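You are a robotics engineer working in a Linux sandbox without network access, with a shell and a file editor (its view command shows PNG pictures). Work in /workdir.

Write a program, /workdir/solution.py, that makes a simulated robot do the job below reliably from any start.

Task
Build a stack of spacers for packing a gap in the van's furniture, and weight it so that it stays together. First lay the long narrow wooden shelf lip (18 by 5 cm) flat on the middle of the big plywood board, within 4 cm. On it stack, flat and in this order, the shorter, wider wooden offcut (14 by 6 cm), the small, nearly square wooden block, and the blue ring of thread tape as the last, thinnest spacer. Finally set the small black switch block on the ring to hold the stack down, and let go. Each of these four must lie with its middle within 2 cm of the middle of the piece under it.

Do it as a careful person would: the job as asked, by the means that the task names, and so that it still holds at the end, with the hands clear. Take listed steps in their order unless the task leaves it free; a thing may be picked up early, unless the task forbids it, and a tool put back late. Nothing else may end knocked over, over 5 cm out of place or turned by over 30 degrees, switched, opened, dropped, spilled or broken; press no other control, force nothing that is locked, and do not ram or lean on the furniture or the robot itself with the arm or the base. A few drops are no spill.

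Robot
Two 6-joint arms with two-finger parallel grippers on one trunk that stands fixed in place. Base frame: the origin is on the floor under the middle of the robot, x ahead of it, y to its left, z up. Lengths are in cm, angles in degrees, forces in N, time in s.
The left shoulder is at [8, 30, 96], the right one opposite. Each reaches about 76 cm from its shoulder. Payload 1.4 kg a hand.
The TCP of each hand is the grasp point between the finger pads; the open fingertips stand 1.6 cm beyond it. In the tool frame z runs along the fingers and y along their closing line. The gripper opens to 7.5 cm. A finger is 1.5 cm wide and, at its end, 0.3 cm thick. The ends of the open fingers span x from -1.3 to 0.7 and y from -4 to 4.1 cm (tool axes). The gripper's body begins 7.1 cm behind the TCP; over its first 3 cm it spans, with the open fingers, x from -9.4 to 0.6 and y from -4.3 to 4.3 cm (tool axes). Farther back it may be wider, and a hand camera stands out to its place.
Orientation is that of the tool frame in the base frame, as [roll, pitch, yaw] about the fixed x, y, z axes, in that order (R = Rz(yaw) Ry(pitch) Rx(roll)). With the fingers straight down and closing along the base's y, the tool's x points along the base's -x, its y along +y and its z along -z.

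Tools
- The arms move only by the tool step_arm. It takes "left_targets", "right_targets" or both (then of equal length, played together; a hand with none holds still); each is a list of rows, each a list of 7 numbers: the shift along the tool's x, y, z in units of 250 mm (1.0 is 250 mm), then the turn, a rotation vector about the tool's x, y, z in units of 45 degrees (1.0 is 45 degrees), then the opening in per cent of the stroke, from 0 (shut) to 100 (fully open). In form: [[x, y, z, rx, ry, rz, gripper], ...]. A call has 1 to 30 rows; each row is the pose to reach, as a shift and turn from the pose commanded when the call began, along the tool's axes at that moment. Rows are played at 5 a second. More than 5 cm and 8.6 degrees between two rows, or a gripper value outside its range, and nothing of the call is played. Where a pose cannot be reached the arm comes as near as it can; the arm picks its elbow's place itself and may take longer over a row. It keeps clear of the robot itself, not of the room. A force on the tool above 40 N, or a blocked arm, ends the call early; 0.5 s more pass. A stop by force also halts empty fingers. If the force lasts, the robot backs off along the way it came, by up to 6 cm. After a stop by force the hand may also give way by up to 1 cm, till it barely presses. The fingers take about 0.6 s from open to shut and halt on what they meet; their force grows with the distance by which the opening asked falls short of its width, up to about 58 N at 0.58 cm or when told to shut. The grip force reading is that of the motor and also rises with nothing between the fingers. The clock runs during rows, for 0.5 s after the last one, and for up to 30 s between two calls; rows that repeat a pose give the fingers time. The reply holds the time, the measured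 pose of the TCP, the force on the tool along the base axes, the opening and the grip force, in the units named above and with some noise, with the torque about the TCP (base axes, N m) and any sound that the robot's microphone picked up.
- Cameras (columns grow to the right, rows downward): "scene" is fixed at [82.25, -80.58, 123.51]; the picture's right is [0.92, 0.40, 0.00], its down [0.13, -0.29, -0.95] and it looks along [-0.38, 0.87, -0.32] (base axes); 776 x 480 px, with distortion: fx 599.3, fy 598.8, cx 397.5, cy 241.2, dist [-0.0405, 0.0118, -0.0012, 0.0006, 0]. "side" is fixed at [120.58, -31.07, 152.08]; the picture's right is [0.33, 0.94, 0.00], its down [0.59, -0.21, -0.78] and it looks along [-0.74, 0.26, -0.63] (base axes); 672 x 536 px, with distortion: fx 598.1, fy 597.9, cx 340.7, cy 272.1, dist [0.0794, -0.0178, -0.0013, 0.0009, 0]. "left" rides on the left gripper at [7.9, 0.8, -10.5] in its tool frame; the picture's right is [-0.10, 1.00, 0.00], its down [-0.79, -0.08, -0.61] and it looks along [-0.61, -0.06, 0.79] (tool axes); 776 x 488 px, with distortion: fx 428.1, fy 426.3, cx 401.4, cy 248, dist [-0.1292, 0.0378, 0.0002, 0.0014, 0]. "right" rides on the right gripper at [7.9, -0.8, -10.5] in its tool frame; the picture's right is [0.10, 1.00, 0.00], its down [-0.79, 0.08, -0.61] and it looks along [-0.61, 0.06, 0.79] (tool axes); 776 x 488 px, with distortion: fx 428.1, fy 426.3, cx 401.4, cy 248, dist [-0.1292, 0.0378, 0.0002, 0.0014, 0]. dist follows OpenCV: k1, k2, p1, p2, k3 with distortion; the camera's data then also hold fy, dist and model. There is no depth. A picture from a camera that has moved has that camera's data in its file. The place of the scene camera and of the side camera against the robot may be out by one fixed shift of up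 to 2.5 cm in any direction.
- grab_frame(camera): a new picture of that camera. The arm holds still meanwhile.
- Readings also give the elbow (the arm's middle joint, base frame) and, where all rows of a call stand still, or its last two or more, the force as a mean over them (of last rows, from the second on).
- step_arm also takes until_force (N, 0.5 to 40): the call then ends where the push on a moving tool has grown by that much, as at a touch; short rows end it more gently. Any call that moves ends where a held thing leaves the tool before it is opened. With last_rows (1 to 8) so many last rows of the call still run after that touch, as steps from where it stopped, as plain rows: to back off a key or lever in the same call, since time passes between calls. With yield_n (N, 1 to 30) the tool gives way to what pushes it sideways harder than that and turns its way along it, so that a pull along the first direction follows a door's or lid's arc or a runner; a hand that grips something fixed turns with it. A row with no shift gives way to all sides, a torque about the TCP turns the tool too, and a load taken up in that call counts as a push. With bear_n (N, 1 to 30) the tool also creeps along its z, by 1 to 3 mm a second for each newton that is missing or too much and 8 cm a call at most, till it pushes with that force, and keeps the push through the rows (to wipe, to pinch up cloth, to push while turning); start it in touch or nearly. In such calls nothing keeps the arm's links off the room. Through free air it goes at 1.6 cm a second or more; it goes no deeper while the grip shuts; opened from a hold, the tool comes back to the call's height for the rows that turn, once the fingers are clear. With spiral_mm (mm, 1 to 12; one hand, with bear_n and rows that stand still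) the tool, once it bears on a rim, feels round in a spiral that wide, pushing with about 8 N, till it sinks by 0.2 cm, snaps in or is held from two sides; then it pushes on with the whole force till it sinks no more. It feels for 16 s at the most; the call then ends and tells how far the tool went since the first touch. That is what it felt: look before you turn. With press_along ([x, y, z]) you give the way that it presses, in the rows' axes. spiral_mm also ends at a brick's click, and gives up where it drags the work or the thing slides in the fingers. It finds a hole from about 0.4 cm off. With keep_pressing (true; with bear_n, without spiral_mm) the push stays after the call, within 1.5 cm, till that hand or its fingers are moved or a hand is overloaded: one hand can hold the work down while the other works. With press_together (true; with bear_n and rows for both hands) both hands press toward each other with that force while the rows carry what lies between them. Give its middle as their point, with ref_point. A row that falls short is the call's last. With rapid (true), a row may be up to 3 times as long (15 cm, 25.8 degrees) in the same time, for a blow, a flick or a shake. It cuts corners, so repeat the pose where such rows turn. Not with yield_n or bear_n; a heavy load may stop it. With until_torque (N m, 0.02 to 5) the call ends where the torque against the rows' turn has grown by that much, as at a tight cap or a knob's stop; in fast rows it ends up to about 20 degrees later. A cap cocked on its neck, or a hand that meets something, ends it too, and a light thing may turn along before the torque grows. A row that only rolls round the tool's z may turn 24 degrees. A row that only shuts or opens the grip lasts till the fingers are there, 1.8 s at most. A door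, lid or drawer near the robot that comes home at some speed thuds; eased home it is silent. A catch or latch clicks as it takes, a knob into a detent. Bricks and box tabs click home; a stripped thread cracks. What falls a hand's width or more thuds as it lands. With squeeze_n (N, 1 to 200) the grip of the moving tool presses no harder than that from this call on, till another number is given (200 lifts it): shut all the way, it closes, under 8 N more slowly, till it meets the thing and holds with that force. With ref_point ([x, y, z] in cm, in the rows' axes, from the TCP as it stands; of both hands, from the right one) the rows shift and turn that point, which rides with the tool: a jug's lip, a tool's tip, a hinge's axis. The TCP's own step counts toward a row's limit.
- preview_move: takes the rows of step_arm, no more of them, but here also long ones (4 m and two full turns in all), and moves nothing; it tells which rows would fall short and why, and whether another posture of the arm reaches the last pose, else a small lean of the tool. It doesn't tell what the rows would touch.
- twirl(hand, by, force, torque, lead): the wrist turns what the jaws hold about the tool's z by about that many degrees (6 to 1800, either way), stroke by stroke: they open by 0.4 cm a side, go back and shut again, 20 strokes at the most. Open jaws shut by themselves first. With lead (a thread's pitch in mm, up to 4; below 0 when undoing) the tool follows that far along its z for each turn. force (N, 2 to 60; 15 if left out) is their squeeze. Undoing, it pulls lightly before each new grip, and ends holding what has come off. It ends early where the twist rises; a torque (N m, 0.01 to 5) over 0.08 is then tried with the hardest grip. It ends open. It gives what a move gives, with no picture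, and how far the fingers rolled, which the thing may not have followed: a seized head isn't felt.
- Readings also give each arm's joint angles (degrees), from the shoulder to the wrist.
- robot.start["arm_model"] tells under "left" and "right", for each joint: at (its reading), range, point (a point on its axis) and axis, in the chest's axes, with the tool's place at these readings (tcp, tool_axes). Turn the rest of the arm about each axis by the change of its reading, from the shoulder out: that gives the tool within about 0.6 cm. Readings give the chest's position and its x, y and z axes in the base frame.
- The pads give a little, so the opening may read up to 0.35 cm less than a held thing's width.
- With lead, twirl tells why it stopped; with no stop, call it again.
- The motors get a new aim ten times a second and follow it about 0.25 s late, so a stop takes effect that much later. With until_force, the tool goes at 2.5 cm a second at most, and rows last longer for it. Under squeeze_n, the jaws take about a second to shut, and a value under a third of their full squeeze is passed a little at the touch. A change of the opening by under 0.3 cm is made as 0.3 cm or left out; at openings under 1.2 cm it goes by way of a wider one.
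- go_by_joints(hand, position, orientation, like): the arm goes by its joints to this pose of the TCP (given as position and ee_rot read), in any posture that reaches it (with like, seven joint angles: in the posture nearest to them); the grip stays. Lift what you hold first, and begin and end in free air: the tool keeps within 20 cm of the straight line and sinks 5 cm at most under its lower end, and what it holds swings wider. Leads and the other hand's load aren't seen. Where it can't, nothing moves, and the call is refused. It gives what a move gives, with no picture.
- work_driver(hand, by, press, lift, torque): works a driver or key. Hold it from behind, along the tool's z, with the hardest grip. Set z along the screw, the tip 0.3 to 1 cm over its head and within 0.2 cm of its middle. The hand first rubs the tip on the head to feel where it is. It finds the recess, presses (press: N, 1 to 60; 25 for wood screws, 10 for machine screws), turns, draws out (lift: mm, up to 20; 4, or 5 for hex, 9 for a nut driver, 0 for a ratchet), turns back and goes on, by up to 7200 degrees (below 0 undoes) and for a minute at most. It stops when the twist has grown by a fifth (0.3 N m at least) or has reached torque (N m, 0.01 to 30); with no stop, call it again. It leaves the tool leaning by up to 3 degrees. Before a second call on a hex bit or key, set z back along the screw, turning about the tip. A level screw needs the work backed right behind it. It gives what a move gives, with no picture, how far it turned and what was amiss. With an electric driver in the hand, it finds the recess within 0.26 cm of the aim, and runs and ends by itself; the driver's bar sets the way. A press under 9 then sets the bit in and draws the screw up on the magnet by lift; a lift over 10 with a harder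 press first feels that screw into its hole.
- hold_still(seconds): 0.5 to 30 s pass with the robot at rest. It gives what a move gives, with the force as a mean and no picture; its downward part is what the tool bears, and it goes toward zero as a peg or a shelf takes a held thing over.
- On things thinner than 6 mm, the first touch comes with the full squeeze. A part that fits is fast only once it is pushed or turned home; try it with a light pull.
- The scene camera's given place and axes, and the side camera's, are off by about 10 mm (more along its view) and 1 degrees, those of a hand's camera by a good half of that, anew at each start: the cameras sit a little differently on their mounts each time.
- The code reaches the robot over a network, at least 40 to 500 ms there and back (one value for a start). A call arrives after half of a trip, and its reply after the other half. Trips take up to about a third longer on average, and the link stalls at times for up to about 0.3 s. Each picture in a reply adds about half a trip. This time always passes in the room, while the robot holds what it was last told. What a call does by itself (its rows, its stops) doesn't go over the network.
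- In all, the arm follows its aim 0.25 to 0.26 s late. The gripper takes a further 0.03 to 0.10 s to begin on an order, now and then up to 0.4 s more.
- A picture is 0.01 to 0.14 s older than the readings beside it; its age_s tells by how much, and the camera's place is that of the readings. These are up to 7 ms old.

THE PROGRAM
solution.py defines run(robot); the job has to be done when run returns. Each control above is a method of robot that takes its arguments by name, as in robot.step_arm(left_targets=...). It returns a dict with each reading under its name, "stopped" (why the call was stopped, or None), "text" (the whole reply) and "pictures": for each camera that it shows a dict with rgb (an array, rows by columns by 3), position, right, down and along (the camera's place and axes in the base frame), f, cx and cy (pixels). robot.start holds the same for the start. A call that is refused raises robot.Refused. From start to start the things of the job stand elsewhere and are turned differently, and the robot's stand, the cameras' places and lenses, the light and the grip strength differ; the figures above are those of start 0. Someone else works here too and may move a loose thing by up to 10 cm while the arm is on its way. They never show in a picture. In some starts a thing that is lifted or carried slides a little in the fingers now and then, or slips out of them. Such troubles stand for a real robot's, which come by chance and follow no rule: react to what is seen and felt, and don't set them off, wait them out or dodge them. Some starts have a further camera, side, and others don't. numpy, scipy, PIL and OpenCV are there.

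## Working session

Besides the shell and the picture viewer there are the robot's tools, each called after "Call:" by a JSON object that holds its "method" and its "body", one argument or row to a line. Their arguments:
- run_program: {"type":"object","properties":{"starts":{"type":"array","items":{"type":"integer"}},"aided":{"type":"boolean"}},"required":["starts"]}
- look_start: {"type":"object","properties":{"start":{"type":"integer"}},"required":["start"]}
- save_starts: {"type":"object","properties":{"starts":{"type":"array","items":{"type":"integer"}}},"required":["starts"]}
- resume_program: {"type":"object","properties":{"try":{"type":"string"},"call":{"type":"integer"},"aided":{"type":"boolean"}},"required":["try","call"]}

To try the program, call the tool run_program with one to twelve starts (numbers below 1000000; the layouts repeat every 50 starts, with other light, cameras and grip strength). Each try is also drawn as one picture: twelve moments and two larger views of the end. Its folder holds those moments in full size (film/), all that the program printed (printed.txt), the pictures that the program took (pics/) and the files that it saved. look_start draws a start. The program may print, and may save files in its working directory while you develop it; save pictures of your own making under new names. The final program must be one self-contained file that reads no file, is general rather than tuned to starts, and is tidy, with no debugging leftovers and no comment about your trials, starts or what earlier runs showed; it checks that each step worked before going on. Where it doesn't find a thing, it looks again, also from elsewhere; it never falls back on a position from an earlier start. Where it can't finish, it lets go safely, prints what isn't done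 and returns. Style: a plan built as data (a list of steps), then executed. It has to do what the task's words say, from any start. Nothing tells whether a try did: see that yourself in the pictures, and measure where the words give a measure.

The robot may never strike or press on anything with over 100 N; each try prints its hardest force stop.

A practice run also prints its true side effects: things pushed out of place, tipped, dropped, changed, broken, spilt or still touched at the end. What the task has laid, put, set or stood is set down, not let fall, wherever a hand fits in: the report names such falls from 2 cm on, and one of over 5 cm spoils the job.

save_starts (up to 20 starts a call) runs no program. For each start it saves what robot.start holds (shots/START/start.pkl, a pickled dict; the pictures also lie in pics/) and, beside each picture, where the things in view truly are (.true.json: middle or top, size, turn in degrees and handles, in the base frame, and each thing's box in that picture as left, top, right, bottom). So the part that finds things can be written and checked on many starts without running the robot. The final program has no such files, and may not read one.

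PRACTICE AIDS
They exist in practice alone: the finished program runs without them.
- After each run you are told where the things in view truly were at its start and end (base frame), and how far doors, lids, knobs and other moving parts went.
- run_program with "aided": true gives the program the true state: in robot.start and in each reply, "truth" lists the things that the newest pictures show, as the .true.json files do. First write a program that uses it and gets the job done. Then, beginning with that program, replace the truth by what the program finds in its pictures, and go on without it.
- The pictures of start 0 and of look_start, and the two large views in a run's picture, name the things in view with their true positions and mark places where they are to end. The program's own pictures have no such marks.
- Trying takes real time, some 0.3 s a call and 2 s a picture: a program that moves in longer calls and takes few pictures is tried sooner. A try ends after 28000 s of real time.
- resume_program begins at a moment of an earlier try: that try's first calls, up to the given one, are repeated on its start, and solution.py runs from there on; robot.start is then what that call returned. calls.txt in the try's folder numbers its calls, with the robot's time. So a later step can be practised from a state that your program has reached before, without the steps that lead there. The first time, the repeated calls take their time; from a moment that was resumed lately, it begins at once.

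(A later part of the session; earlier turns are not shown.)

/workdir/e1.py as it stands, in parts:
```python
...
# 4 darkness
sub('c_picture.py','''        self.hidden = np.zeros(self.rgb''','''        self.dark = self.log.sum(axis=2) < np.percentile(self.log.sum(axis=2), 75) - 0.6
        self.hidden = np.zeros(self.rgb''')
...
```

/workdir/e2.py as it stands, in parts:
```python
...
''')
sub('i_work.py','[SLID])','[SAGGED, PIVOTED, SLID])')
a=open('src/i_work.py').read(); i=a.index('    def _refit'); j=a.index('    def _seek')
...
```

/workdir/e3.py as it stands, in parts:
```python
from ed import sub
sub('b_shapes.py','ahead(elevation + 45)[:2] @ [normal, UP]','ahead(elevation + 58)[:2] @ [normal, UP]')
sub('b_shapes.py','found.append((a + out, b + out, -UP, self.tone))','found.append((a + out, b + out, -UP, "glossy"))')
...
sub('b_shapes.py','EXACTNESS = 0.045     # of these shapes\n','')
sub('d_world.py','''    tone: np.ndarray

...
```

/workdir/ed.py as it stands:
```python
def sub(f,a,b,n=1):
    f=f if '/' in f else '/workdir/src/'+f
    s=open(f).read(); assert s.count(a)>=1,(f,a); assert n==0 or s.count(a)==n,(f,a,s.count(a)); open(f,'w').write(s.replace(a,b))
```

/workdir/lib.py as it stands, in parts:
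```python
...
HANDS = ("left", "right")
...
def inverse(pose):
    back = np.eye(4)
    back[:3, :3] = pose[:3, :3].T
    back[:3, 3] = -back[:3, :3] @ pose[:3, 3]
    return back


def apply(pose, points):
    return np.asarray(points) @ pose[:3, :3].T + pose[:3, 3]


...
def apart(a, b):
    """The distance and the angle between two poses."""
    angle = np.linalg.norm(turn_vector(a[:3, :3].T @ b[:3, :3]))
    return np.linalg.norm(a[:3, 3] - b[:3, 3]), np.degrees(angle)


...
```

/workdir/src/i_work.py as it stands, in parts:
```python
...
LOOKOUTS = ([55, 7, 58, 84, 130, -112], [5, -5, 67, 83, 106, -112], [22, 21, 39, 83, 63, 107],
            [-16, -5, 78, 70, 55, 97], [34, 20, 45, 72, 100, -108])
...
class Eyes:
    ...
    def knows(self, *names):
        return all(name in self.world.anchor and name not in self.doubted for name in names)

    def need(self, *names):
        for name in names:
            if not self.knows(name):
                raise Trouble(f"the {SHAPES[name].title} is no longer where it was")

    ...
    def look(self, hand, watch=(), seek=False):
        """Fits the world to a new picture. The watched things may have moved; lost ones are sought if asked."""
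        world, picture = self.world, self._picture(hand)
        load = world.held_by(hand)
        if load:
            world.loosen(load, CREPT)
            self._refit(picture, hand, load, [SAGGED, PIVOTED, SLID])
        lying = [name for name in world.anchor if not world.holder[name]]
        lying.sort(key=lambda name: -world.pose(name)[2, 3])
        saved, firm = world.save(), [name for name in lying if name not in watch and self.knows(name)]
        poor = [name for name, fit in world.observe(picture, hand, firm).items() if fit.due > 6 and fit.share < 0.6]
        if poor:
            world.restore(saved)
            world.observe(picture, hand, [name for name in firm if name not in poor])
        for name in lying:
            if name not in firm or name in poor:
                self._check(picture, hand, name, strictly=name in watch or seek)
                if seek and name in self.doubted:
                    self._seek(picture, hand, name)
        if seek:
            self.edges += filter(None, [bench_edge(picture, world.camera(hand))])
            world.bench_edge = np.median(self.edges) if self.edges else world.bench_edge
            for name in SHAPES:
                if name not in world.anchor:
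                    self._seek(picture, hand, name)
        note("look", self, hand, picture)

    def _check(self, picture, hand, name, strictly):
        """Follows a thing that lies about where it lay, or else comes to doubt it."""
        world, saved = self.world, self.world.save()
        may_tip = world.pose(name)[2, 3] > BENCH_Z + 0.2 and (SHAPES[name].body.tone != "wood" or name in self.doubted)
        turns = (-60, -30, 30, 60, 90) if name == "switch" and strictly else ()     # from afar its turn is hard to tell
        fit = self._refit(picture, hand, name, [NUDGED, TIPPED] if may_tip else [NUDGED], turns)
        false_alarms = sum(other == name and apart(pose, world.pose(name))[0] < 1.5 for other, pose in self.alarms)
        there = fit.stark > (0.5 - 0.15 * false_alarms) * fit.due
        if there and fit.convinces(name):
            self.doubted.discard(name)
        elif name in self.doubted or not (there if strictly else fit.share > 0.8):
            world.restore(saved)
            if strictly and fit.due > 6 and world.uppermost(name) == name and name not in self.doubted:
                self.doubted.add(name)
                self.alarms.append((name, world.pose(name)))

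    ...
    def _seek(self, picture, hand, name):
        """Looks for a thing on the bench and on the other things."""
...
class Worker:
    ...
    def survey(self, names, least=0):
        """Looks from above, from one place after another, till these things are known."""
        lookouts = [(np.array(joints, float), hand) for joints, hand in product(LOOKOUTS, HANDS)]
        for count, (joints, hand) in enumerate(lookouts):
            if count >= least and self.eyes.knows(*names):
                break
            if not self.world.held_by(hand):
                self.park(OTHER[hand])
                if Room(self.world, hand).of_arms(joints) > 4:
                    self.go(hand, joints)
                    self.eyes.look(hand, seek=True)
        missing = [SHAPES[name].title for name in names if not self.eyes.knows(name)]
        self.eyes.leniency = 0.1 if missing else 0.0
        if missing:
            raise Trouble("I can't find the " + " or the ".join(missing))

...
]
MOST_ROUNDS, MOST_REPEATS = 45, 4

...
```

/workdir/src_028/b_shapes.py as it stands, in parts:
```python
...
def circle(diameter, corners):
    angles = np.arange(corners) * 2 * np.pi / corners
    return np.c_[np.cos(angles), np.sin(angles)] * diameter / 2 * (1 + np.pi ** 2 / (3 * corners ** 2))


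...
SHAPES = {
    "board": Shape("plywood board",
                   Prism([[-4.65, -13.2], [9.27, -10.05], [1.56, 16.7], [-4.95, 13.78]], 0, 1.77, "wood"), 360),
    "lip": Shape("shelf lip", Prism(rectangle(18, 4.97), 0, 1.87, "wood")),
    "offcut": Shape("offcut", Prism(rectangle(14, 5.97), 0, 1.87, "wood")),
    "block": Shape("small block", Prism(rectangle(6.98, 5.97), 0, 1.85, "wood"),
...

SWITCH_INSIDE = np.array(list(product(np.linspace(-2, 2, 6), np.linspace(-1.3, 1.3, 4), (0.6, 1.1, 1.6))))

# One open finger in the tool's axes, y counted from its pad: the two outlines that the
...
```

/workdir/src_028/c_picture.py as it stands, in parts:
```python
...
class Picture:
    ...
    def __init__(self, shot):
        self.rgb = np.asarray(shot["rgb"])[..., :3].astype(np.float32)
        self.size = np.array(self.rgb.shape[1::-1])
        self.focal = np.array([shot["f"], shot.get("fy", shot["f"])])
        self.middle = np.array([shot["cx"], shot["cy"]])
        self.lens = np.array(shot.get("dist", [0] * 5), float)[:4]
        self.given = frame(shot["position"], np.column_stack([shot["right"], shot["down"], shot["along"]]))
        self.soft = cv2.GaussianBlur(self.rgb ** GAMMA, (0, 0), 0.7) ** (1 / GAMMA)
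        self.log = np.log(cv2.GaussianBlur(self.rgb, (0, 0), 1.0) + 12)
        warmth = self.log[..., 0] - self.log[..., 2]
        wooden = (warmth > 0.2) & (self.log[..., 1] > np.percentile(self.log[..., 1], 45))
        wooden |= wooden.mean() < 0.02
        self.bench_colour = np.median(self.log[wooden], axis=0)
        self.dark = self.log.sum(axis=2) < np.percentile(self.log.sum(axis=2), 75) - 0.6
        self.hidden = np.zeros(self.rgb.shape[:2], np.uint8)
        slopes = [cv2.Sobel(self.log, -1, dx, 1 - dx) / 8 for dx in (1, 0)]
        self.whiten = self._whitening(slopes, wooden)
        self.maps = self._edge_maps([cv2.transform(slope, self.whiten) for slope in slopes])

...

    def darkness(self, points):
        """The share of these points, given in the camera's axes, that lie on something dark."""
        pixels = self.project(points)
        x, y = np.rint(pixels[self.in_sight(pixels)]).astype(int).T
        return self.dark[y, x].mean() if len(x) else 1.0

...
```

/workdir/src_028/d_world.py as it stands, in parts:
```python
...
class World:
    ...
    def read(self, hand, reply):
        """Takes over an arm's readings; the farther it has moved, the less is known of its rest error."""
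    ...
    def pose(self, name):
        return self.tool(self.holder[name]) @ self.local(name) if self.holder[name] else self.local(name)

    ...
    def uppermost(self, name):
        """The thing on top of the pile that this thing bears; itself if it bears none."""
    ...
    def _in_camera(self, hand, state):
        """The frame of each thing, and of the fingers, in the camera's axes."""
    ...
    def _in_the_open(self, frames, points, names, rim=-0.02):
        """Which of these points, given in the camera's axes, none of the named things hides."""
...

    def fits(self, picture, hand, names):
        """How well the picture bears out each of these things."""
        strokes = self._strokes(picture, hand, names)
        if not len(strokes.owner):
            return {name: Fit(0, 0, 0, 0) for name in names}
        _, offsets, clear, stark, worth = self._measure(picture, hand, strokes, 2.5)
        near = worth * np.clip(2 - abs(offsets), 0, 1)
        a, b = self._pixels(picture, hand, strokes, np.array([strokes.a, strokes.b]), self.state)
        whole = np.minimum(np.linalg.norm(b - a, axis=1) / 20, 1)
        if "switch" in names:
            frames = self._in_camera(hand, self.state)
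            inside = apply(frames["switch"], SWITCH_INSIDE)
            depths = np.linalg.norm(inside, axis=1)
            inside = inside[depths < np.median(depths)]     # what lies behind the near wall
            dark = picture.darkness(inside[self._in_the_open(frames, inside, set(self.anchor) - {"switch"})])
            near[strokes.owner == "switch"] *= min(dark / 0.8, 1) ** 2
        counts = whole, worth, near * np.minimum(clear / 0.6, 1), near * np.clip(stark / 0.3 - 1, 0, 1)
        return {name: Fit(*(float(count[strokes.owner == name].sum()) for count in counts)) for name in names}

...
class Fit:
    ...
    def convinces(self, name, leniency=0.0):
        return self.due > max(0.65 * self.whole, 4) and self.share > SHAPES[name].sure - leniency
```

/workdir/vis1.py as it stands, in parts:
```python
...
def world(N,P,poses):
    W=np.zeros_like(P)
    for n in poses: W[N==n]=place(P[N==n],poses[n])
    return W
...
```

```bash
cd /workdir; python3 - <<'E'
from ed import sub
sub('b_shapes.py','''SWITCH_INSIDE = np.array(list(product(np.linspace(-2, 2, 6), np.linspace(-1.3, 1.3, 4), (0.6, 1.1, 1.6))))
''','''# Points whose colour tells these two things from their likes.
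SWITCH_INSIDE = np.array(list(product(np.linspace(-2, 2, 6), np.linspace(-1.3, 1.3, 4), (0.6, 1.1, 1.6))))
NUT_TOP = np.c_[circle(1.5, 12), np.full(12, SHAPES["block"].top)]
''')
sub('c_picture.py','''        self.hidden = np.zeros(self.rgb.shape[:2], np.uint8)
''','''        self.cool = warmth < self.bench_colour[0] - self.bench_colour[2] - 0.22
        self.hidden = np.zeros(self.rgb.shape[:2], np.uint8)
''')
sub('c_picture.py','''    def darkness(self, points):
        """The share of these points, given in the camera's axes, that lie on something dark."""
''','''    def share_on(self, mask, points):
        """The share of these points, given in the camera's axes, that lie on the mask."""
''')
sub('c_picture.py','return self.dark[y, x].mean() if','return mask[y, x].mean() if')
s=open('src/d_world.py').read()
a=s.index('        if "switch" in names:'); b=s.index('        counts = whole, worth')
s=s[:a]+'''        for name in names:
            near[strokes.owner == name] *= self._colour_fit(picture, hand, name)
'''+s[b:]
s=s.replace('''    def fits(self, picture, hand, names):''','''    def _colour_fit(self, picture, hand, name):
        """From 0 to 1: whether the switch block is dark, and whether the small block shows its nut from above."""
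        frames = self._in_camera(hand, self.state)
        eye = inverse(frames[name])[:3, 3]
        if name == "switch":
            depths = np.linalg.norm(SWITCH_INSIDE - eye, axis=1)
            mask, points = picture.dark, apply(frames[name], SWITCH_INSIDE[depths < np.median(depths)])
        elif name == "block" and eye[2] > np.linalg.norm(eye[:2]):
            mask, points = picture.cool, apply(frames[name], NUT_TOP)
        else:
            return 1.0
        points = points[self._in_the_open(frames, points, set(self.anchor) - {name})]
        return min(picture.share_on(mask, points) / 0.8, 1) ** 2

    def fits(self, picture, hand, names):''')
open('src/d_world.py','w').write(s)
sub('d_world.py','''        return self.due > max(0.65 * self.whole, 4) and self.share > SHAPES[name].sure - leniency
''','''        return self.due > max(0.65 * self.whole, 4) and self.share > SHAPES[name].sure - leniency \\
            and self.stark > (0.45 - leniency) * self.due
''')
sub('i_work.py','''    def need(self, *names):''','''    def alarms_over(self, name):
        """How often a thing has been doubted at the place where it is thought to lie."""
        places = [pose for other, pose in self.alarms if other == name and name in self.world.anchor]
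        return sum(apart(pose, self.world.pose(name))[0] < 1.5 for pose in places)

    def need(self, *names):''')
sub('i_work.py','''        false_alarms = sum(other == name and apart(pose, world.pose(name))[0] < 1.5 for other, pose in self.alarms)
        there = fit.stark > (0.5 - 0.15 * false_alarms) * fit.due
''','''        there = fit.stark > (0.5 - 0.15 * self.alarms_over(name)) * fit.due
''')
sub('i_work.py','''                if seek and name in self.doubted:
                    self._seek(picture, hand, name)
''','''                if seek and name in self.doubted:
                    self._seek(picture, hand, name)
''')
sub('i_work.py','''                if name not in world.anchor:
                    self._seek(picture, hand, name)
''','''                if name not in world.anchor or self.alarms_over(name) > 1 and world.uppermost(name) == name:
                    self._seek(picture, hand, name)
''')
sub('i_work.py','''        lookouts = [(np.array(joints, float), hand) for joints, hand in product(LOOKOUTS, HANDS)]
        for count, (joints, hand) in enumerate(lookouts):
            if count >= least and self.eyes.knows(*names):
''','''        lookouts = [(np.array(joints, float), hand) for joints, hand in product(LOOKOUTS, HANDS)]
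        for count, (joints, hand) in enumerate(lookouts):
            trusted = count >= 4 or all(self.eyes.alarms_over(name) < 2 for name in names)
            if count >= least and trusted and self.eyes.knows(*names):
''')
sub('i_work.py','MOST_ROUNDS, MOST_REPEATS = 45, 4','MOST_ROUNDS, MOST_REPEATS = 60, 6')
E
./mk.sh; OMP_NUM_THREADS=1 python3 rv.py 0.5 028_start81:133,139,157 | cut -c1-250
```

```text
028_start81 133 left []  doubt set() seated {'left', 'right'} fingers 30/30 {} {}
028_start81 139 left [] blo=0/19 bloN0/19 bloT0/19 doubt {'block'} seated {'left', 'right'} fingers 30/30 {} {}
028_start81 157 right [] blo=0/13 bloN0/15 bloT0/15 doubt set() seated {'left', 'right'} fingers 32/32 {} {}
```

Call:
{"method": "run_program", "body": {
  "starts": [81,50,51,52,53,54,55,57,59,62,64,66],
  "aided": true
}}

```text
start 81: the program ran to its end; ended at 329 s after 184 calls; force stops 0; side effects: none; picture: runs/029_start81/film.png
truly, at the start (base frame, cm): shelf lip middle [56.8, 36.9, 90.9], turned -62.0 degrees; plywood offcut middle [60.7, -1.8, 90.9], turned 42.0 degrees; bamboo offcut middle [54.4, -33.6, 90.9], turned 180.0 degrees; mounting block middle [48.0, -12.0, 90.9], turned 90.0 degrees; thread tape middle [48.0, 0.0, 90.8], turned 90.0 degrees; switch block middle [48.0, 12.0, 91.5], turned 90.0 degrees; first pronged nut middle [48.0, -12.0, 92.5], slid to 0.0 (shut 0.0, open 0.8); relays drawer middle [63.5, -9.3, 74.8], slid to 0.0 (shut 0.0, open 36.8); strip fuse middle [72.0, 37.0, 90.6], turned -93.0 degrees; main bench second door middle [46.9, 39.2, 48.4], turned to 0.0 degrees (shut 0.0, open 105.0); pliers drawer middle [63.8, -57.8, 76.5], slid to 0.0 (shut 0.0, open 36.8)
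truly, at the end (base frame, cm): shelf lip middle [59.2, -1.7, 92.7], turned -55.0 degrees; plywood offcut middle [60.7, -1.8, 90.9], turned 42.0 degrees; bamboo offcut middle [59.4, -1.6, 94.6], turned -140.0 degrees; mounting block middle [59.4, -1.5, 96.5], turned 41.0 degrees; thread tape middle [59.4, -0.7, 99.2], turned 84.0 degrees; switch block middle [59.6, -2.0, 101.5], turned 118.0 degrees; strip fuse middle [72.0, 37.0, 90.6], turned -93.0 degrees; strip fuse middle [76.0, 37.0, 90.6], turned -93.0 degrees; first pronged nut middle [59.4, -1.5, 98.1], slid to 0.0 (shut 0.0, open 0.8); test probe middle [76.5, 24.5, 90.5], turned 180.0 degrees; pliers drawer middle [63.8, -57.8, 76.5], slid to 0.0 (shut 0.0, open 36.8)
truly, parts that move: first pronged nut slides from 0 (shut) to 8 (open) mm: 0 at the start, 0 to 0 on the way, 0 at the end; relays drawer slides from 0 (shut) to 368 (open) mm: 0 at the start, 0 to 0 on the way, 0 at the end; main bench second door turns from 0 (shut) to 105 (open) degrees: 0 at the start, 0 to 0 on the way, 0 at the end; pliers drawer slides from 0 (shut) to 368 (open) mm: 0 at the start, 0 to 0 on the way, 0 at the end

start 50: the program ran to its end; ended at 313 s after 182 calls; force stops 0; side effects: none; picture: runs/029_start50/film.png
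truly, at the start (base frame, cm): shelf lip middle [55.1, 29.1, 90.9], turned -144.0 degrees; plywood offcut middle [65.7, -6.8, 90.9], turned 42.0 degrees; bamboo offcut middle [60.7, -37.7, 90.9], turned 180.0 degrees; mounting block middle [53.0, -17.0, 90.9], turned 90.0 degrees; thread tape middle [53.0, -5.0, 90.8], turned 90.0 degrees; switch block middle [53.0, 7.0, 91.5], turned 90.0 degrees; first pronged nut middle [53.0, -17.0, 92.5], slid to 0.0 (shut 0.0, open 0.8); relays drawer middle [68.5, -14.3, 74.8], slid to 0.0 (shut 0.0, open 36.8); strip fuse middle [77.0, 32.0, 90.6], turned -93.0 degrees; wire connector middle [77.0, -17.0, 90.8], turned -60.0 degrees; strip fuse middle [81.0, 32.0, 90.6], turned -93.0 degrees; wire connector middle [80.0, -21.0, 90.8], turned -100.0 degrees; main bench second door middle [51.9, 34.2, 48.4], turned to 0.0 degrees (shut 0.0, open 105.0); test probe middle [81.5, 19.5, 90.5], turned 180.0 degrees
truly, at the end (base frame, cm): shelf lip middle [63.9, -6.3, 92.7], turned 148.0 degrees; plywood offcut middle [65.7, -6.8, 90.9], turned 42.0 degrees; bamboo offcut middle [63.4, -6.1, 94.6], turned -133.0 degrees; mounting block middle [63.0, -6.2, 96.5], turned 113.0 degrees; thread tape middle [63.4, -5.4, 99.2], turned 86.0 degrees; switch block middle [63.0, -6.4, 101.5], turned 115.0 degrees; first pronged nut middle [63.0, -6.2, 98.1], slid to 0.0 (shut 0.0, open 0.8); strip fuse middle [77.0, 32.0, 90.6], turned -93.0 degrees
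truly, parts that move: first pronged nut slides from 0 (shut) to 8 (open) mm: 0 at the start, 0 to 0 on the way, 0 at the end; relays drawer slides from 0 (shut) to 368 (open) mm: 0 at the start, 0 to 0 on the way, 0 at the end; main bench second door turns from 0 (shut) to 105 (open) degrees: 0 at the start, 0 to 0 on the way, 0 at the end

start 51: the program ran to its end; ended at 375 s after 202 calls; force stops 0; side effects: none; picture: runs/029_start51/film.png
truly, at the start (base frame, cm): shelf lip middle [57.5, 25.7, 90.9], turned 38.0 degrees; plywood offcut middle [60.7, -1.8, 90.9], turned 42.0 degrees; bamboo offcut middle [54.2, -30.3, 90.9], turned 180.0 degrees; mounting block middle [48.0, -12.0, 90.9], turned 90.0 degrees; thread tape middle [48.0, 0.0, 90.8], turned 90.0 degrees; switch block middle [48.0, 12.0, 91.5], turned 90.0 degrees; first pronged nut middle [48.0, -12.0, 92.5], slid to 0.0 (shut 0.0, open 0.8); relays drawer middle [63.5, -9.3, 74.8], slid to 0.0 (shut 0.0, open 36.8); strip fuse middle [72.0, 37.0, 90.6], turned -93.0 degrees; main bench second door middle [46.9, 39.2, 48.4], turned to 0.0 degrees (shut 0.0, open 105.0)
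truly, at the end (base frame, cm): shelf lip middle [59.6, -1.6, 92.7], turned -55.0 degrees; plywood offcut middle [60.7, -1.8, 90.9], turned 42.0 degrees; bamboo offcut middle [59.6, -1.5, 94.6], turned -140.0 degrees; mounting block middle [59.5, -1.3, 96.5], turned 28.0 degrees; thread tape middle [59.8, -0.5, 99.2], turned 81.0 degrees; switch block middle [59.6, -1.9, 101.5], turned 59.0 degrees; strip fuse middle [72.0, 37.0, 90.6], turned -93.0 degrees; first pronged nut middle [59.5, -1.3, 98.1], slid to 0.0 (shut 0.0, open 0.8); pliers drawer middle [63.8, -57.8, 76.5], slid to 0.0 (shut 0.0, open 36.8); test probe middle [76.5, 24.5, 90.5], turned 180.0 degrees; wire connector middle [72.0, -12.0, 90.8], turned -60.0 degrees
truly, parts that move: first pronged nut slides from 0 (shut) to 8 (open) mm: 0 at the start, 0 to 0 on the way, 0 at the end; relays drawer slides from 0 (shut) to 368 (open) mm: 0 at the start, 0 to 0 on the way, 0 at the end; main bench second door turns from 0 (shut) to 105 (open) degrees: 0 at the start, 0 to 0 on the way, 0 at the end; pliers drawer slides from 0 (shut) to 368 (open) mm: 0 at the start, 0 to 0 on the way, 0 at the end
[30] Trouble: the left arm was stopped: stopped in row 5 (left hand): the held thing left the tool; the commanded pose is now the measured one
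[31] Trouble: the shelf lip has slipped out of the fingers
[32] Trouble: the left arm has no free way

start 52: the program ran to its end; ended at 378 s after 202 calls; force stops 0; side effects: none; picture: runs/029_start52/film.png
truly, at the start (base frame, cm): shelf lip middle [44.2, 35.7, 90.9], turned -163.0 degrees; plywood offcut middle [55.7, -1.8, 90.9], turned 42.0 degrees; bamboo offcut middle [45.5, -32.0, 90.9], turned 180.0 degrees; mounting block middle [43.0, -12.0, 90.9], turned 90.0 degrees; thread tape middle [43.0, 0.0, 90.8], turned 90.0 degrees; switch block middle [43.0, 12.0, 91.5], turned 90.0 degrees; first pronged nut middle [43.0, -12.0, 92.5], slid to 0.0 (shut 0.0, open 0.8); battery lead middle [66.5, 65.1, 90.9], turned -90.0 degrees; strip fuse middle [67.0, 37.0, 90.6], turned -93.0 degrees; relays drawer middle [58.5, -9.3, 74.8], slid to 0.0 (shut 0.0, open 36.8); battery lead middle [70.5, 65.1, 90.9], turned -90.0 degrees; wire connector middle [67.0, -12.0, 90.8], turned -60.0 degrees; strip fuse middle [71.0, 37.0, 90.6], turned -93.0 degrees; pliers drawer middle [58.8, -57.8, 76.5], slid to 0.0 (shut 0.0, open 36.8); wire connector middle [70.0, -16.0, 90.8], turned -100.0 degrees; main bench second door middle [41.9, 39.2, 48.4], turned to 0.0 degrees (shut 0.0, open 105.0)
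truly, at the end (base frame, cm): shelf lip middle [56.5, -1.4, 92.7], turned 124.0 degrees; plywood offcut middle [55.7, -1.8, 90.9], turned 42.0 degrees; bamboo offcut middle [56.3, -1.5, 94.6], turned -150.0 degrees; mounting block middle [56.5, -1.4, 96.5], turned 29.0 degrees; thread tape middle [56.6, -0.9, 99.2], turned 97.0 degrees; switch block middle [56.7, -2.0, 101.5], turned 58.0 degrees; strip fuse middle [67.0, 37.0, 90.6], turned -93.0 degrees; strip fuse middle [71.0, 37.0, 90.6], turned -93.0 degrees; first pronged nut middle [56.5, -1.4, 98.1], slid to 0.0 (shut 0.0, open 0.8); test probe middle [71.5, 24.5, 90.5], turned 180.0 degrees; cable lug middle [75.0, 34.9, 90.7], turned -75.0 degrees; wire connector middle [67.0, -12.0, 90.8], turned -60.0 degrees; wire connector middle [70.0, -16.0, 90.8], turned -100.0 degrees; puck light middle [68.0, -60.0, 90.8], turned -90.0 degrees; pliers drawer middle [58.8, -57.8, 76.5], slid to 0.0 (shut 0.0, open 36.8); test probe middle [71.5, 17.5, 90.5], turned -180.0 degrees
truly, parts that move: first pronged nut slides from 0 (shut) to 8 (open) mm: 0 at the start, 0 to 0 on the way, 0 at the end; relays drawer slides from 0 (shut) to 368 (open) mm: 0 at the start, 0 to 0 on the way, 0 at the end; pliers drawer slides from 0 (shut) to 368 (open) mm: 0 at the start, 0 to 0 on the way, 0 at the end; main bench second door turns from 0 (shut) to 105 (open) degrees: 0 at the start, 0 to 0 on the way, 0 at the end

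start 53: the program ran to its end; ended at 336 s after 199 calls; force stops 0; side effects: none; picture: runs/029_start53/film.png
truly, at the start (base frame, cm): shelf lip middle [52.8, 26.1, 90.9], turned 45.0 degrees; plywood offcut middle [60.7, -1.8, 90.9], turned 42.0 degrees; bamboo offcut middle [53.8, -33.3, 90.9], turned 180.0 degrees; mounting block middle [48.0, -12.0, 90.9], turned 90.0 degrees; thread tape middle [48.0, 0.0, 90.8], turned 90.0 degrees; switch block middle [48.0, 12.0, 91.5], turned 90.0 degrees; first pronged nut middle [48.0, -12.0, 92.5], slid to 0.0 (shut 0.0, open 0.8); relays drawer middle [63.5, -9.3, 74.8], slid to 0.0 (shut 0.0, open 36.8); strip fuse middle [72.0, 37.0, 90.6], turned -93.0 degrees; main bench second door middle [46.9, 39.2, 48.4], turned to 0.0 degrees (shut 0.0, open 105.0); pliers drawer middle [63.8, -57.8, 76.5], slid to 0.0 (shut 0.0, open 36.8)
truly, at the end (base frame, cm): shelf lip middle [59.9, -1.6, 92.7], turned -66.0 degrees; plywood offcut middle [60.7, -1.8, 90.9], turned 42.0 degrees; bamboo offcut middle [59.3, -1.6, 94.6], turned -140.0 degrees; mounting block middle [59.4, -1.6, 96.5], turned 40.0 degrees; thread tape middle [59.8, -0.6, 99.2], turned 79.0 degrees; switch block middle [59.2, -2.0, 101.5], turned 59.0 degrees; strip fuse middle [72.0, 37.0, 90.6], turned -93.0 degrees; strip fuse middle [76.0, 37.0, 90.6], turned -93.0 degrees; first pronged nut middle [59.4, -1.6, 98.1], slid to 0.0 (shut 0.0, open 0.8); wire connector middle [72.0, -12.0, 90.8], turned -60.0 degrees; test probe middle [76.5, 24.5, 90.5], turned 180.0 degrees; pliers drawer middle [63.8, -57.8, 76.5], slid to 0.0 (shut 0.0, open 36.8)
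truly, parts that move: first pronged nut slides from 0 (shut) to 8 (open) mm: 0 at the start, 0 to 0 on the way, 0 at the end; relays drawer slides from 0 (shut) to 368 (open) mm: 0 at the start, 0 to 0 on the way, 0 at the end; main bench second door turns from 0 (shut) to 105 (open) degrees: 0 at the start, 0 to 0 on the way, 0 at the end; pliers drawer slides from 0 (shut) to 368 (open) mm: 0 at the start, 0 to 0 on the way, 0 at the end; tapes drawer slides from 0 (shut) to 368 (open) mm: 0 at the start, 0 to 0 on the way, 0 at the end
[28] Trouble: the left arm has no free way
[60] Trouble: the offcut is no longer where it was

start 54: the program ran to its end; ended at 331 s after 192 calls; force stops 0; side effects: none; picture: runs/029_start54/film.png
truly, at the start (base frame, cm): shelf lip middle [58.7, 33.4, 90.9], turned -10.0 degrees; plywood offcut middle [60.7, -1.8, 90.9], turned 42.0 degrees; bamboo offcut middle [54.7, -34.7, 90.9], turned 180.0 degrees; mounting block middle [48.0, -12.0, 90.9], turned 90.0 degrees; thread tape middle [48.0, 0.0, 90.8], turned 90.0 degrees; switch block middle [48.0, 12.0, 91.5], turned 90.0 degrees; first pronged nut middle [48.0, -12.0, 92.5], slid to 0.0 (shut 0.0, open 0.8); relays drawer middle [63.5, -9.3, 74.8], slid to 0.0 (shut 0.0, open 36.8); strip fuse middle [72.0, 37.0, 90.6], turned -93.0 degrees; main bench second door middle [46.9, 39.2, 48.4], turned to 0.0 degrees (shut 0.0, open 105.0); pliers drawer middle [63.8, -57.8, 76.5], slid to 0.0 (shut 0.0, open 36.8)
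truly, at the end (base frame, cm): shelf lip middle [59.9, -1.4, 92.7], turned -67.0 degrees; plywood offcut middle [60.8, -1.8, 90.9], turned 42.0 degrees; bamboo offcut middle [59.5, -1.4, 94.6], turned -140.0 degrees; mounting block middle [59.4, -1.2, 96.5], turned 29.0 degrees; thread tape middle [60.0, -0.2, 99.2], turned 83.0 degrees; switch block middle [59.6, -1.6, 101.5], turned 60.0 degrees; strip fuse middle [72.0, 37.0, 90.6], turned -93.0 degrees; strip fuse middle [76.0, 37.0, 90.6], turned -93.0 degrees; first pronged nut middle [59.4, -1.2, 98.1], slid to 0.0 (shut 0.0, open 0.8); test probe middle [76.5, 24.5, 90.5], turned 180.0 degrees; wire connector middle [72.0, -12.0, 90.8], turned -60.0 degrees
truly, parts that move: first pronged nut slides from 0 (shut) to 8 (open) mm: 0 at the start, 0 to 0 on the way, 0 at the end; relays drawer slides from 0 (shut) to 368 (open) mm: 0 at the start, 0 to 0 on the way, 0 at the end; main bench second door turns from 0 (shut) to 105 (open) degrees: 0 at the start, 0 to 0 on the way, 0 at the end; pliers drawer slides from 0 (shut) to 368 (open) mm: 0 at the start, 0 to 0 on the way, 0 at the end

start 55: the program ran to its end; ended at 312 s after 175 calls; force stops 0; side effects: none; picture: runs/029_start55/film.png
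truly, at the start (base frame, cm): shelf lip middle [52.0, 31.8, 90.9], turned -10.0 degrees; plywood offcut middle [60.7, -1.8, 90.9], turned 42.0 degrees; bamboo offcut middle [56.7, -32.0, 90.9], turned 180.0 degrees; mounting block middle [48.0, -12.0, 90.9], turned 90.0 degrees; thread tape middle [48.0, 0.0, 90.8], turned 90.0 degrees; switch block middle [48.0, 12.0, 91.5], turned 90.0 degrees; first pronged nut middle [48.0, -12.0, 92.5], slid to 0.0 (shut 0.0, open 0.8); relays drawer middle [63.5, -9.3, 74.8], slid to 0.0 (shut 0.0, open 36.8); strip fuse middle [72.0, 37.0, 90.6], turned -93.0 degrees; main bench second door middle [46.9, 39.2, 48.4], turned to 0.0 degrees (shut 0.0, open 105.0); pliers drawer middle [63.8, -57.8, 76.5], slid to 0.0 (shut 0.0, open 36.8)
truly, at the end (base frame, cm): shelf lip middle [59.9, -1.7, 92.7], turned -66.0 degrees; plywood offcut middle [60.7, -1.8, 90.9], turned 42.0 degrees; bamboo offcut middle [59.5, -1.6, 94.6], turned -140.0 degrees; mounting block middle [59.6, -1.5, 96.5], turned 40.0 degrees; thread tape middle [59.7, -0.9, 99.2], turned 96.0 degrees; switch block middle [59.6, -1.9, 101.5], turned 59.0 degrees; strip fuse middle [72.0, 37.0, 90.6], turned -93.0 degrees; first pronged nut middle [59.6, -1.5, 98.1], slid to 0.0 (shut 0.0, open 0.8); strip fuse middle [76.0, 37.0, 90.6], turned -93.0 degrees; wire connector middle [72.0, -12.0, 90.8], turned -60.0 degrees; pliers drawer middle [63.8, -57.8, 76.5], slid to 0.0 (shut 0.0, open 36.8); test probe middle [76.5, 24.5, 90.5], turned 180.0 degrees; wire connector middle [75.0, -16.0, 90.8], turned -100.0 degrees
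truly, parts that move: first pronged nut slides from 0 (shut) to 8 (open) mm: 0 at the start, 0 to 0 on the way, 0 at the end; relays drawer slides from 0 (shut) to 368 (open) mm: 0 at the start, 0 to 0 on the way, 0 at the end; main bench second door turns from 0 (shut) to 105 (open) degrees: 0 at the start, 0 to 0 on the way, 0 at the end; pliers drawer slides from 0 (shut) to 368 (open) mm: 0 at the start, 0 to 0 on the way, 0 at the end
[20] Trouble: the shelf lip is no longer where it was

start 57: the program ran to its end; ended at 497 s after 229 calls; force stops 0; side effects: none; picture: runs/029_start57/film.png
truly, at the start (base frame, cm): shelf lip middle [64.3, 31.8, 90.9], turned 76.0 degrees; plywood offcut middle [65.7, -1.8, 90.9], turned 42.0 degrees; bamboo offcut middle [62.7, -28.6, 90.9], turned 180.0 degrees; mounting block middle [53.0, -12.0, 90.9], turned 90.0 degrees; thread tape middle [53.0, 0.0, 90.8], turned 90.0 degrees; switch block middle [53.0, 12.0, 91.5], turned 90.0 degrees; first pronged nut middle [53.0, -12.0, 92.5], slid to 0.0 (shut 0.0, open 0.8); strip fuse middle [77.0, 37.0, 90.6], turned -93.0 degrees; relays drawer middle [68.5, -9.3, 74.8], slid to 0.0 (shut 0.0, open 36.8); wire connector middle [77.0, -12.0, 90.8], turned -60.0 degrees; strip fuse middle [81.0, 37.0, 90.6], turned -93.0 degrees; pliers drawer middle [68.8, -57.8, 76.5], slid to 0.0 (shut 0.0, open 36.8); wire connector middle [80.0, -16.0, 90.8], turned -100.0 degrees; main bench second door middle [51.9, 39.2, 48.4], turned to 0.0 degrees (shut 0.0, open 105.0); insulating tape middle [77.0, 9.0, 90.9], turned -90.0 degrees; test probe middle [81.5, 24.5, 90.5], turned 180.0 degrees
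truly, at the end (base frame, cm): shelf lip middle [64.4, -1.7, 92.7], turned -41.0 degrees; plywood offcut middle [65.8, -1.8, 90.9], turned 42.0 degrees; bamboo offcut middle [63.6, -1.6, 94.6], turned -141.0 degrees; mounting block middle [63.3, -1.3, 96.5], turned 117.0 degrees; thread tape middle [63.7, -0.4, 99.2], turned 83.0 degrees; switch block middle [63.6, -1.7, 101.5], turned 116.0 degrees; strip fuse middle [77.0, 37.0, 90.6], turned -93.0 degrees; first pronged nut middle [63.3, -1.3, 98.1], slid to 0.0 (shut 0.0, open 0.8)
truly, parts that move: first pronged nut slides from 0 (shut) to 8 (open) mm: 0 at the start, 0 to 0 on the way, 0 at the end; relays drawer slides from 0 (shut) to 368 (open) mm: 0 at the start, 0 to 0 on the way, 0 at the end; pliers drawer slides from 0 (shut) to 368 (open) mm: 0 at the start, 0 to 0 on the way, 0 at the end; main bench second door turns from 0 (shut) to 105 (open) degrees: 0 at the start, 0 to 0 on the way, 0 at the end

start 59: the program ran to its end; ended at 293 s after 176 calls; force stops 0; side effects: none; picture: runs/029_start59/film.png
truly, at the start (base frame, cm): shelf lip middle [53.6, 31.7, 90.9], turned 167.0 degrees; plywood offcut middle [60.7, -1.8, 90.9], turned 42.0 degrees; bamboo offcut middle [51.8, -30.9, 90.9], turned 180.0 degrees; mounting block middle [48.0, -12.0, 90.9], turned 90.0 degrees; thread tape middle [48.0, 0.0, 90.8], turned 90.0 degrees; switch block middle [48.0, 12.0, 91.5], turned 90.0 degrees; first pronged nut middle [48.0, -12.0, 92.5], slid to 0.0 (shut 0.0, open 0.8); relays drawer middle [63.5, -9.3, 74.8], slid to 0.0 (shut 0.0, open 36.8); strip fuse middle [72.0, 37.0, 90.6], turned -93.0 degrees; main bench second door middle [46.9, 39.2,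 48.4], turned to 0.0 degrees (shut 0.0, open 105.0)
truly, at the end (base frame, cm): shelf lip middle [59.6, -1.6, 92.7], turned 113.0 degrees; plywood offcut middle [60.7, -1.8, 90.9], turned 42.0 degrees; bamboo offcut middle [59.6, -1.7, 94.6], turned -140.0 degrees; mounting block middle [59.8, -1.6, 96.5], turned 28.0 degrees; thread tape middle [59.9, -1.0, 99.2], turned 93.0 degrees; switch block middle [59.9, -2.4, 101.5], turned 47.0 degrees; strip fuse middle [72.0, 37.0, 90.6], turned -93.0 degrees; first pronged nut middle [59.8, -1.6, 98.1], slid to 0.0 (shut 0.0, open 0.8); strip fuse middle [76.0, 37.0, 90.6], turned -93.0 degrees; wire connector middle [72.0, -12.0, 90.8], turned -60.0 degrees; test probe middle [76.5, 24.5, 90.5], turned 180.0 degrees; pliers drawer middle [63.8, -57.8, 76.5], slid to 0.0 (shut 0.0, open 36.8)
truly, parts that move: first pronged nut slides from 0 (shut) to 8 (open) mm: 0 at the start, 0 to 0 on the way, 0 at the end; relays drawer slides from 0 (shut) to 368 (open) mm: 0 at the start, 0 to 0 on the way, 0 at the end; main bench second door turns from 0 (shut) to 105 (open) degrees: 0 at the start, 0 to 0 on the way, 0 at the end; pliers drawer slides from 0 (shut) to 368 (open) mm: 0 at the start, 0 to 0 on the way, 0 at the end; boxes drawer slides from 0 (shut) to 368 (open) mm: 0 at the start, 0 to 0 on the way, 0 at the end

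start 62: the program ran to its end; ended at 292 s after 183 calls; force stops 0; side effects: none; picture: runs/029_start62/film.png
truly, at the start (base frame, cm): shelf lip middle [52.8, 39.1, 90.9], turned 129.0 degrees; plywood offcut middle [65.7, 3.2, 90.9], turned 42.0 degrees; bamboo offcut middle [61.8, -22.0, 90.9], turned 180.0 degrees; mounting block middle [53.0, -7.0, 90.9], turned 90.0 degrees; thread tape middle [53.0, 5.0, 90.8], turned 90.0 degrees; switch block middle [53.0, 17.0, 91.5], turned 90.0 degrees; first pronged nut middle [53.0, -7.0, 92.5], slid to 0.0 (shut 0.0, open 0.8); pliers drawer middle [68.8, -52.8, 76.5], slid to 0.0 (shut 0.0, open 36.8); relays drawer middle [68.5, -4.3, 74.8], slid to 0.0 (shut 0.0, open 36.8); wire connector middle [77.0, -7.0, 90.8], turned -60.0 degrees; wire connector middle [80.0, -11.0, 90.8], turned -100.0 degrees
truly, at the end (base frame, cm): shelf lip middle [64.2, 3.1, 92.7], turned 131.0 degrees; plywood offcut middle [65.7, 3.2, 90.9], turned 42.0 degrees; bamboo offcut middle [63.5, 3.1, 94.6], turned -138.0 degrees; mounting block middle [63.0, 3.3, 96.5], turned 65.0 degrees; thread tape middle [63.1, 3.8, 99.2], turned 94.0 degrees; switch block middle [63.0, 2.5, 101.5], turned 64.0 degrees; first pronged nut middle [63.0, 3.3, 98.1], slid to 0.0 (shut 0.0, open 0.8); strip fuse middle [77.0, 42.0, 90.6], turned -93.0 degrees
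truly, parts that move: first pronged nut slides from 0 (shut) to 8 (open) mm: 0 at the start, 0 to 0 on the way, 0 at the end; pliers drawer slides from 0 (shut) to 368 (open) mm: 0 at the start, 0 to 0 on the way, 0 at the end; relays drawer slides from 0 (shut) to 368 (open) mm: 0 at the start, 0 to 0 on the way, 0 at the end

start 64: the program ran to its end; ended at 342 s after 190 calls; force stops 0; side effects: none; picture: runs/029_start64/film.png
truly, at the start (base frame, cm): shelf lip middle [51.7, 34.8, 90.9], turned 50.0 degrees; plywood offcut middle [60.7, 3.2, 90.9], turned 42.0 degrees; bamboo offcut middle [52.8, -24.5, 90.9], turned 180.0 degrees; mounting block middle [48.0, -7.0, 90.9], turned 90.0 degrees; thread tape middle [48.0, 5.0, 90.8], turned 90.0 degrees; switch block middle [48.0, 17.0, 91.5], turned 90.0 degrees; first pronged nut middle [48.0, -7.0, 92.5], slid to 0.0 (shut 0.0, open 0.8); pliers drawer middle [63.8, -52.8, 76.5], slid to 0.0 (shut 0.0, open 36.8); strip fuse middle [72.0, 42.0, 90.6], turned -93.0 degrees; relays drawer middle [63.5, -4.3, 74.8], slid to 0.0 (shut 0.0, open 36.8)
truly, at the end (base frame, cm): shelf lip middle [60.6, 3.3, 92.7], turned -50.0 degrees; plywood offcut middle [60.7, 3.2, 90.9], turned 42.0 degrees; bamboo offcut middle [60.3, 3.4, 94.6], turned -149.0 degrees; mounting block middle [60.7, 3.5, 96.5], turned 32.0 degrees; thread tape middle [60.8, 4.0, 99.2], turned 95.0 degrees; switch block middle [60.9, 2.8, 101.5], turned 63.0 degrees; strip fuse middle [72.0, 42.0, 90.6], turned -93.0 degrees; first pronged nut middle [60.7, 3.5, 98.1], slid to 0.0 (shut 0.0, open 0.8); strip fuse middle [76.0, 42.0, 90.6], turned -93.0 degrees; pliers drawer middle [63.8, -52.8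, 76.5], slid to 0.0 (shut 0.0, open 36.8); puck light middle [73.0, -55.0, 90.8], turned -90.0 degrees; test probe middle [76.5, 29.5, 90.5], turned 180.0 degrees; insulating tape middle [72.0, 14.0, 90.9], turned -90.0 degrees
truly, parts that move: first pronged nut slides from 0 (shut) to 8 (open) mm: 0 at the start, 0 to 0 on the way, 0 at the end; pliers drawer slides from 0 (shut) to 368 (open) mm: 0 at the start, 0 to 0 on the way, 0 at the end; relays drawer slides from 0 (shut) to 368 (open) mm: 0 at the start, 0 to 0 on the way, 0 at the end

start 66: the program ran to its end; ended at 360 s after 189 calls; force stops 0; side effects: none; picture: runs/029_start66/film.png
truly, at the start (base frame, cm): shelf lip middle [52.9, 26.9, 90.9], turned -69.0 degrees; plywood offcut middle [55.7, -6.8, 90.9], turned 42.0 degrees; bamboo offcut middle [46.7, -32.9, 90.9], turned 180.0 degrees; mounting block middle [43.0, -17.0, 90.9], turned 90.0 degrees; thread tape middle [43.0, -5.0, 90.8], turned 90.0 degrees; switch block middle [43.0, 7.0, 91.5], turned 90.0 degrees; first pronged nut middle [43.0, -17.0, 92.5], slid to 0.0 (shut 0.0, open 0.8); relays drawer middle [58.5, -14.3, 74.8], slid to 0.0 (shut 0.0, open 36.8); strip fuse middle [67.0, 32.0, 90.6], turned -93.0 degrees; wire connector middle [67.0, -17.0, 90.8], turned -60.0 degrees; wire connector middle [70.0, -21.0, 90.8], turned -100.0 degrees; strip fuse middle [71.0, 32.0, 90.6], turned -93.0 degrees; main bench second door middle [41.9, 34.2, 48.4], turned to 0.0 degrees (shut 0.0, open 105.0); test probe middle [71.5, 19.5, 90.5], turned 180.0 degrees; pliers drawer middle [58.8, -62.8, 76.5], slid to 0.0 (shut 0.0, open 36.8); cable lug middle [75.0, 29.9, 90.7], turned -75.0 degrees
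truly, at the end (base frame, cm): shelf lip middle [56.2, -6.4, 92.7], turned -60.0 degrees; plywood offcut middle [55.7, -6.8, 90.9], turned 42.0 degrees; bamboo offcut middle [56.3, -6.5, 94.6], turned -155.0 degrees; mounting block middle [56.4, -6.4, 96.5], turned 25.0 degrees; thread tape middle [56.6, -5.5, 99.2], turned 82.0 degrees; switch block middle [56.4, -6.9, 101.5], turned 114.0 degrees; strip fuse middle [67.0, 32.0, 90.6], turned -93.0 degrees; first pronged nut middle [56.4, -6.4, 98.1], slid to 0.0 (shut 0.0, open 0.8); strip fuse middle [71.0, 32.0, 90.6], turned -93.0 degrees; wire connector middle [67.0, -17.0, 90.8], turned -60.0 degrees; wire connector middle [70.0, -21.0, 90.8], turned -100.0 degrees; cable lug middle [75.0, 29.9, 90.7], turned -75.0 degrees; test probe middle [71.5, 19.5, 90.5], turned 180.0 degrees; relays drawer middle [58.5, -14.3, 74.8], slid to 0.0 (shut 0.0, open 36.8); cartridge fuse middle [78.5, -35.0, 91.1], turned -94.0 degrees; relay middle [79.0, 38.0, 91.8], turned -70.0 degrees
truly, parts that move: first pronged nut slides from 0 (shut) to 8 (open) mm: 0 at the start, 0 to 0 on the way, 0 at the end; relays drawer slides from 0 (shut) to 368 (open) mm: 0 at the start, 0 to 0 on the way, 0 at the end; main bench second door turns from 0 (shut) to 105 (open) degrees: 0 at the start, 0 to 0 on the way, 0 at the end; pliers drawer slides from 0 (shut) to 368 (open) mm: 0 at the start, 0 to 0 on the way, 0 at the end
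```

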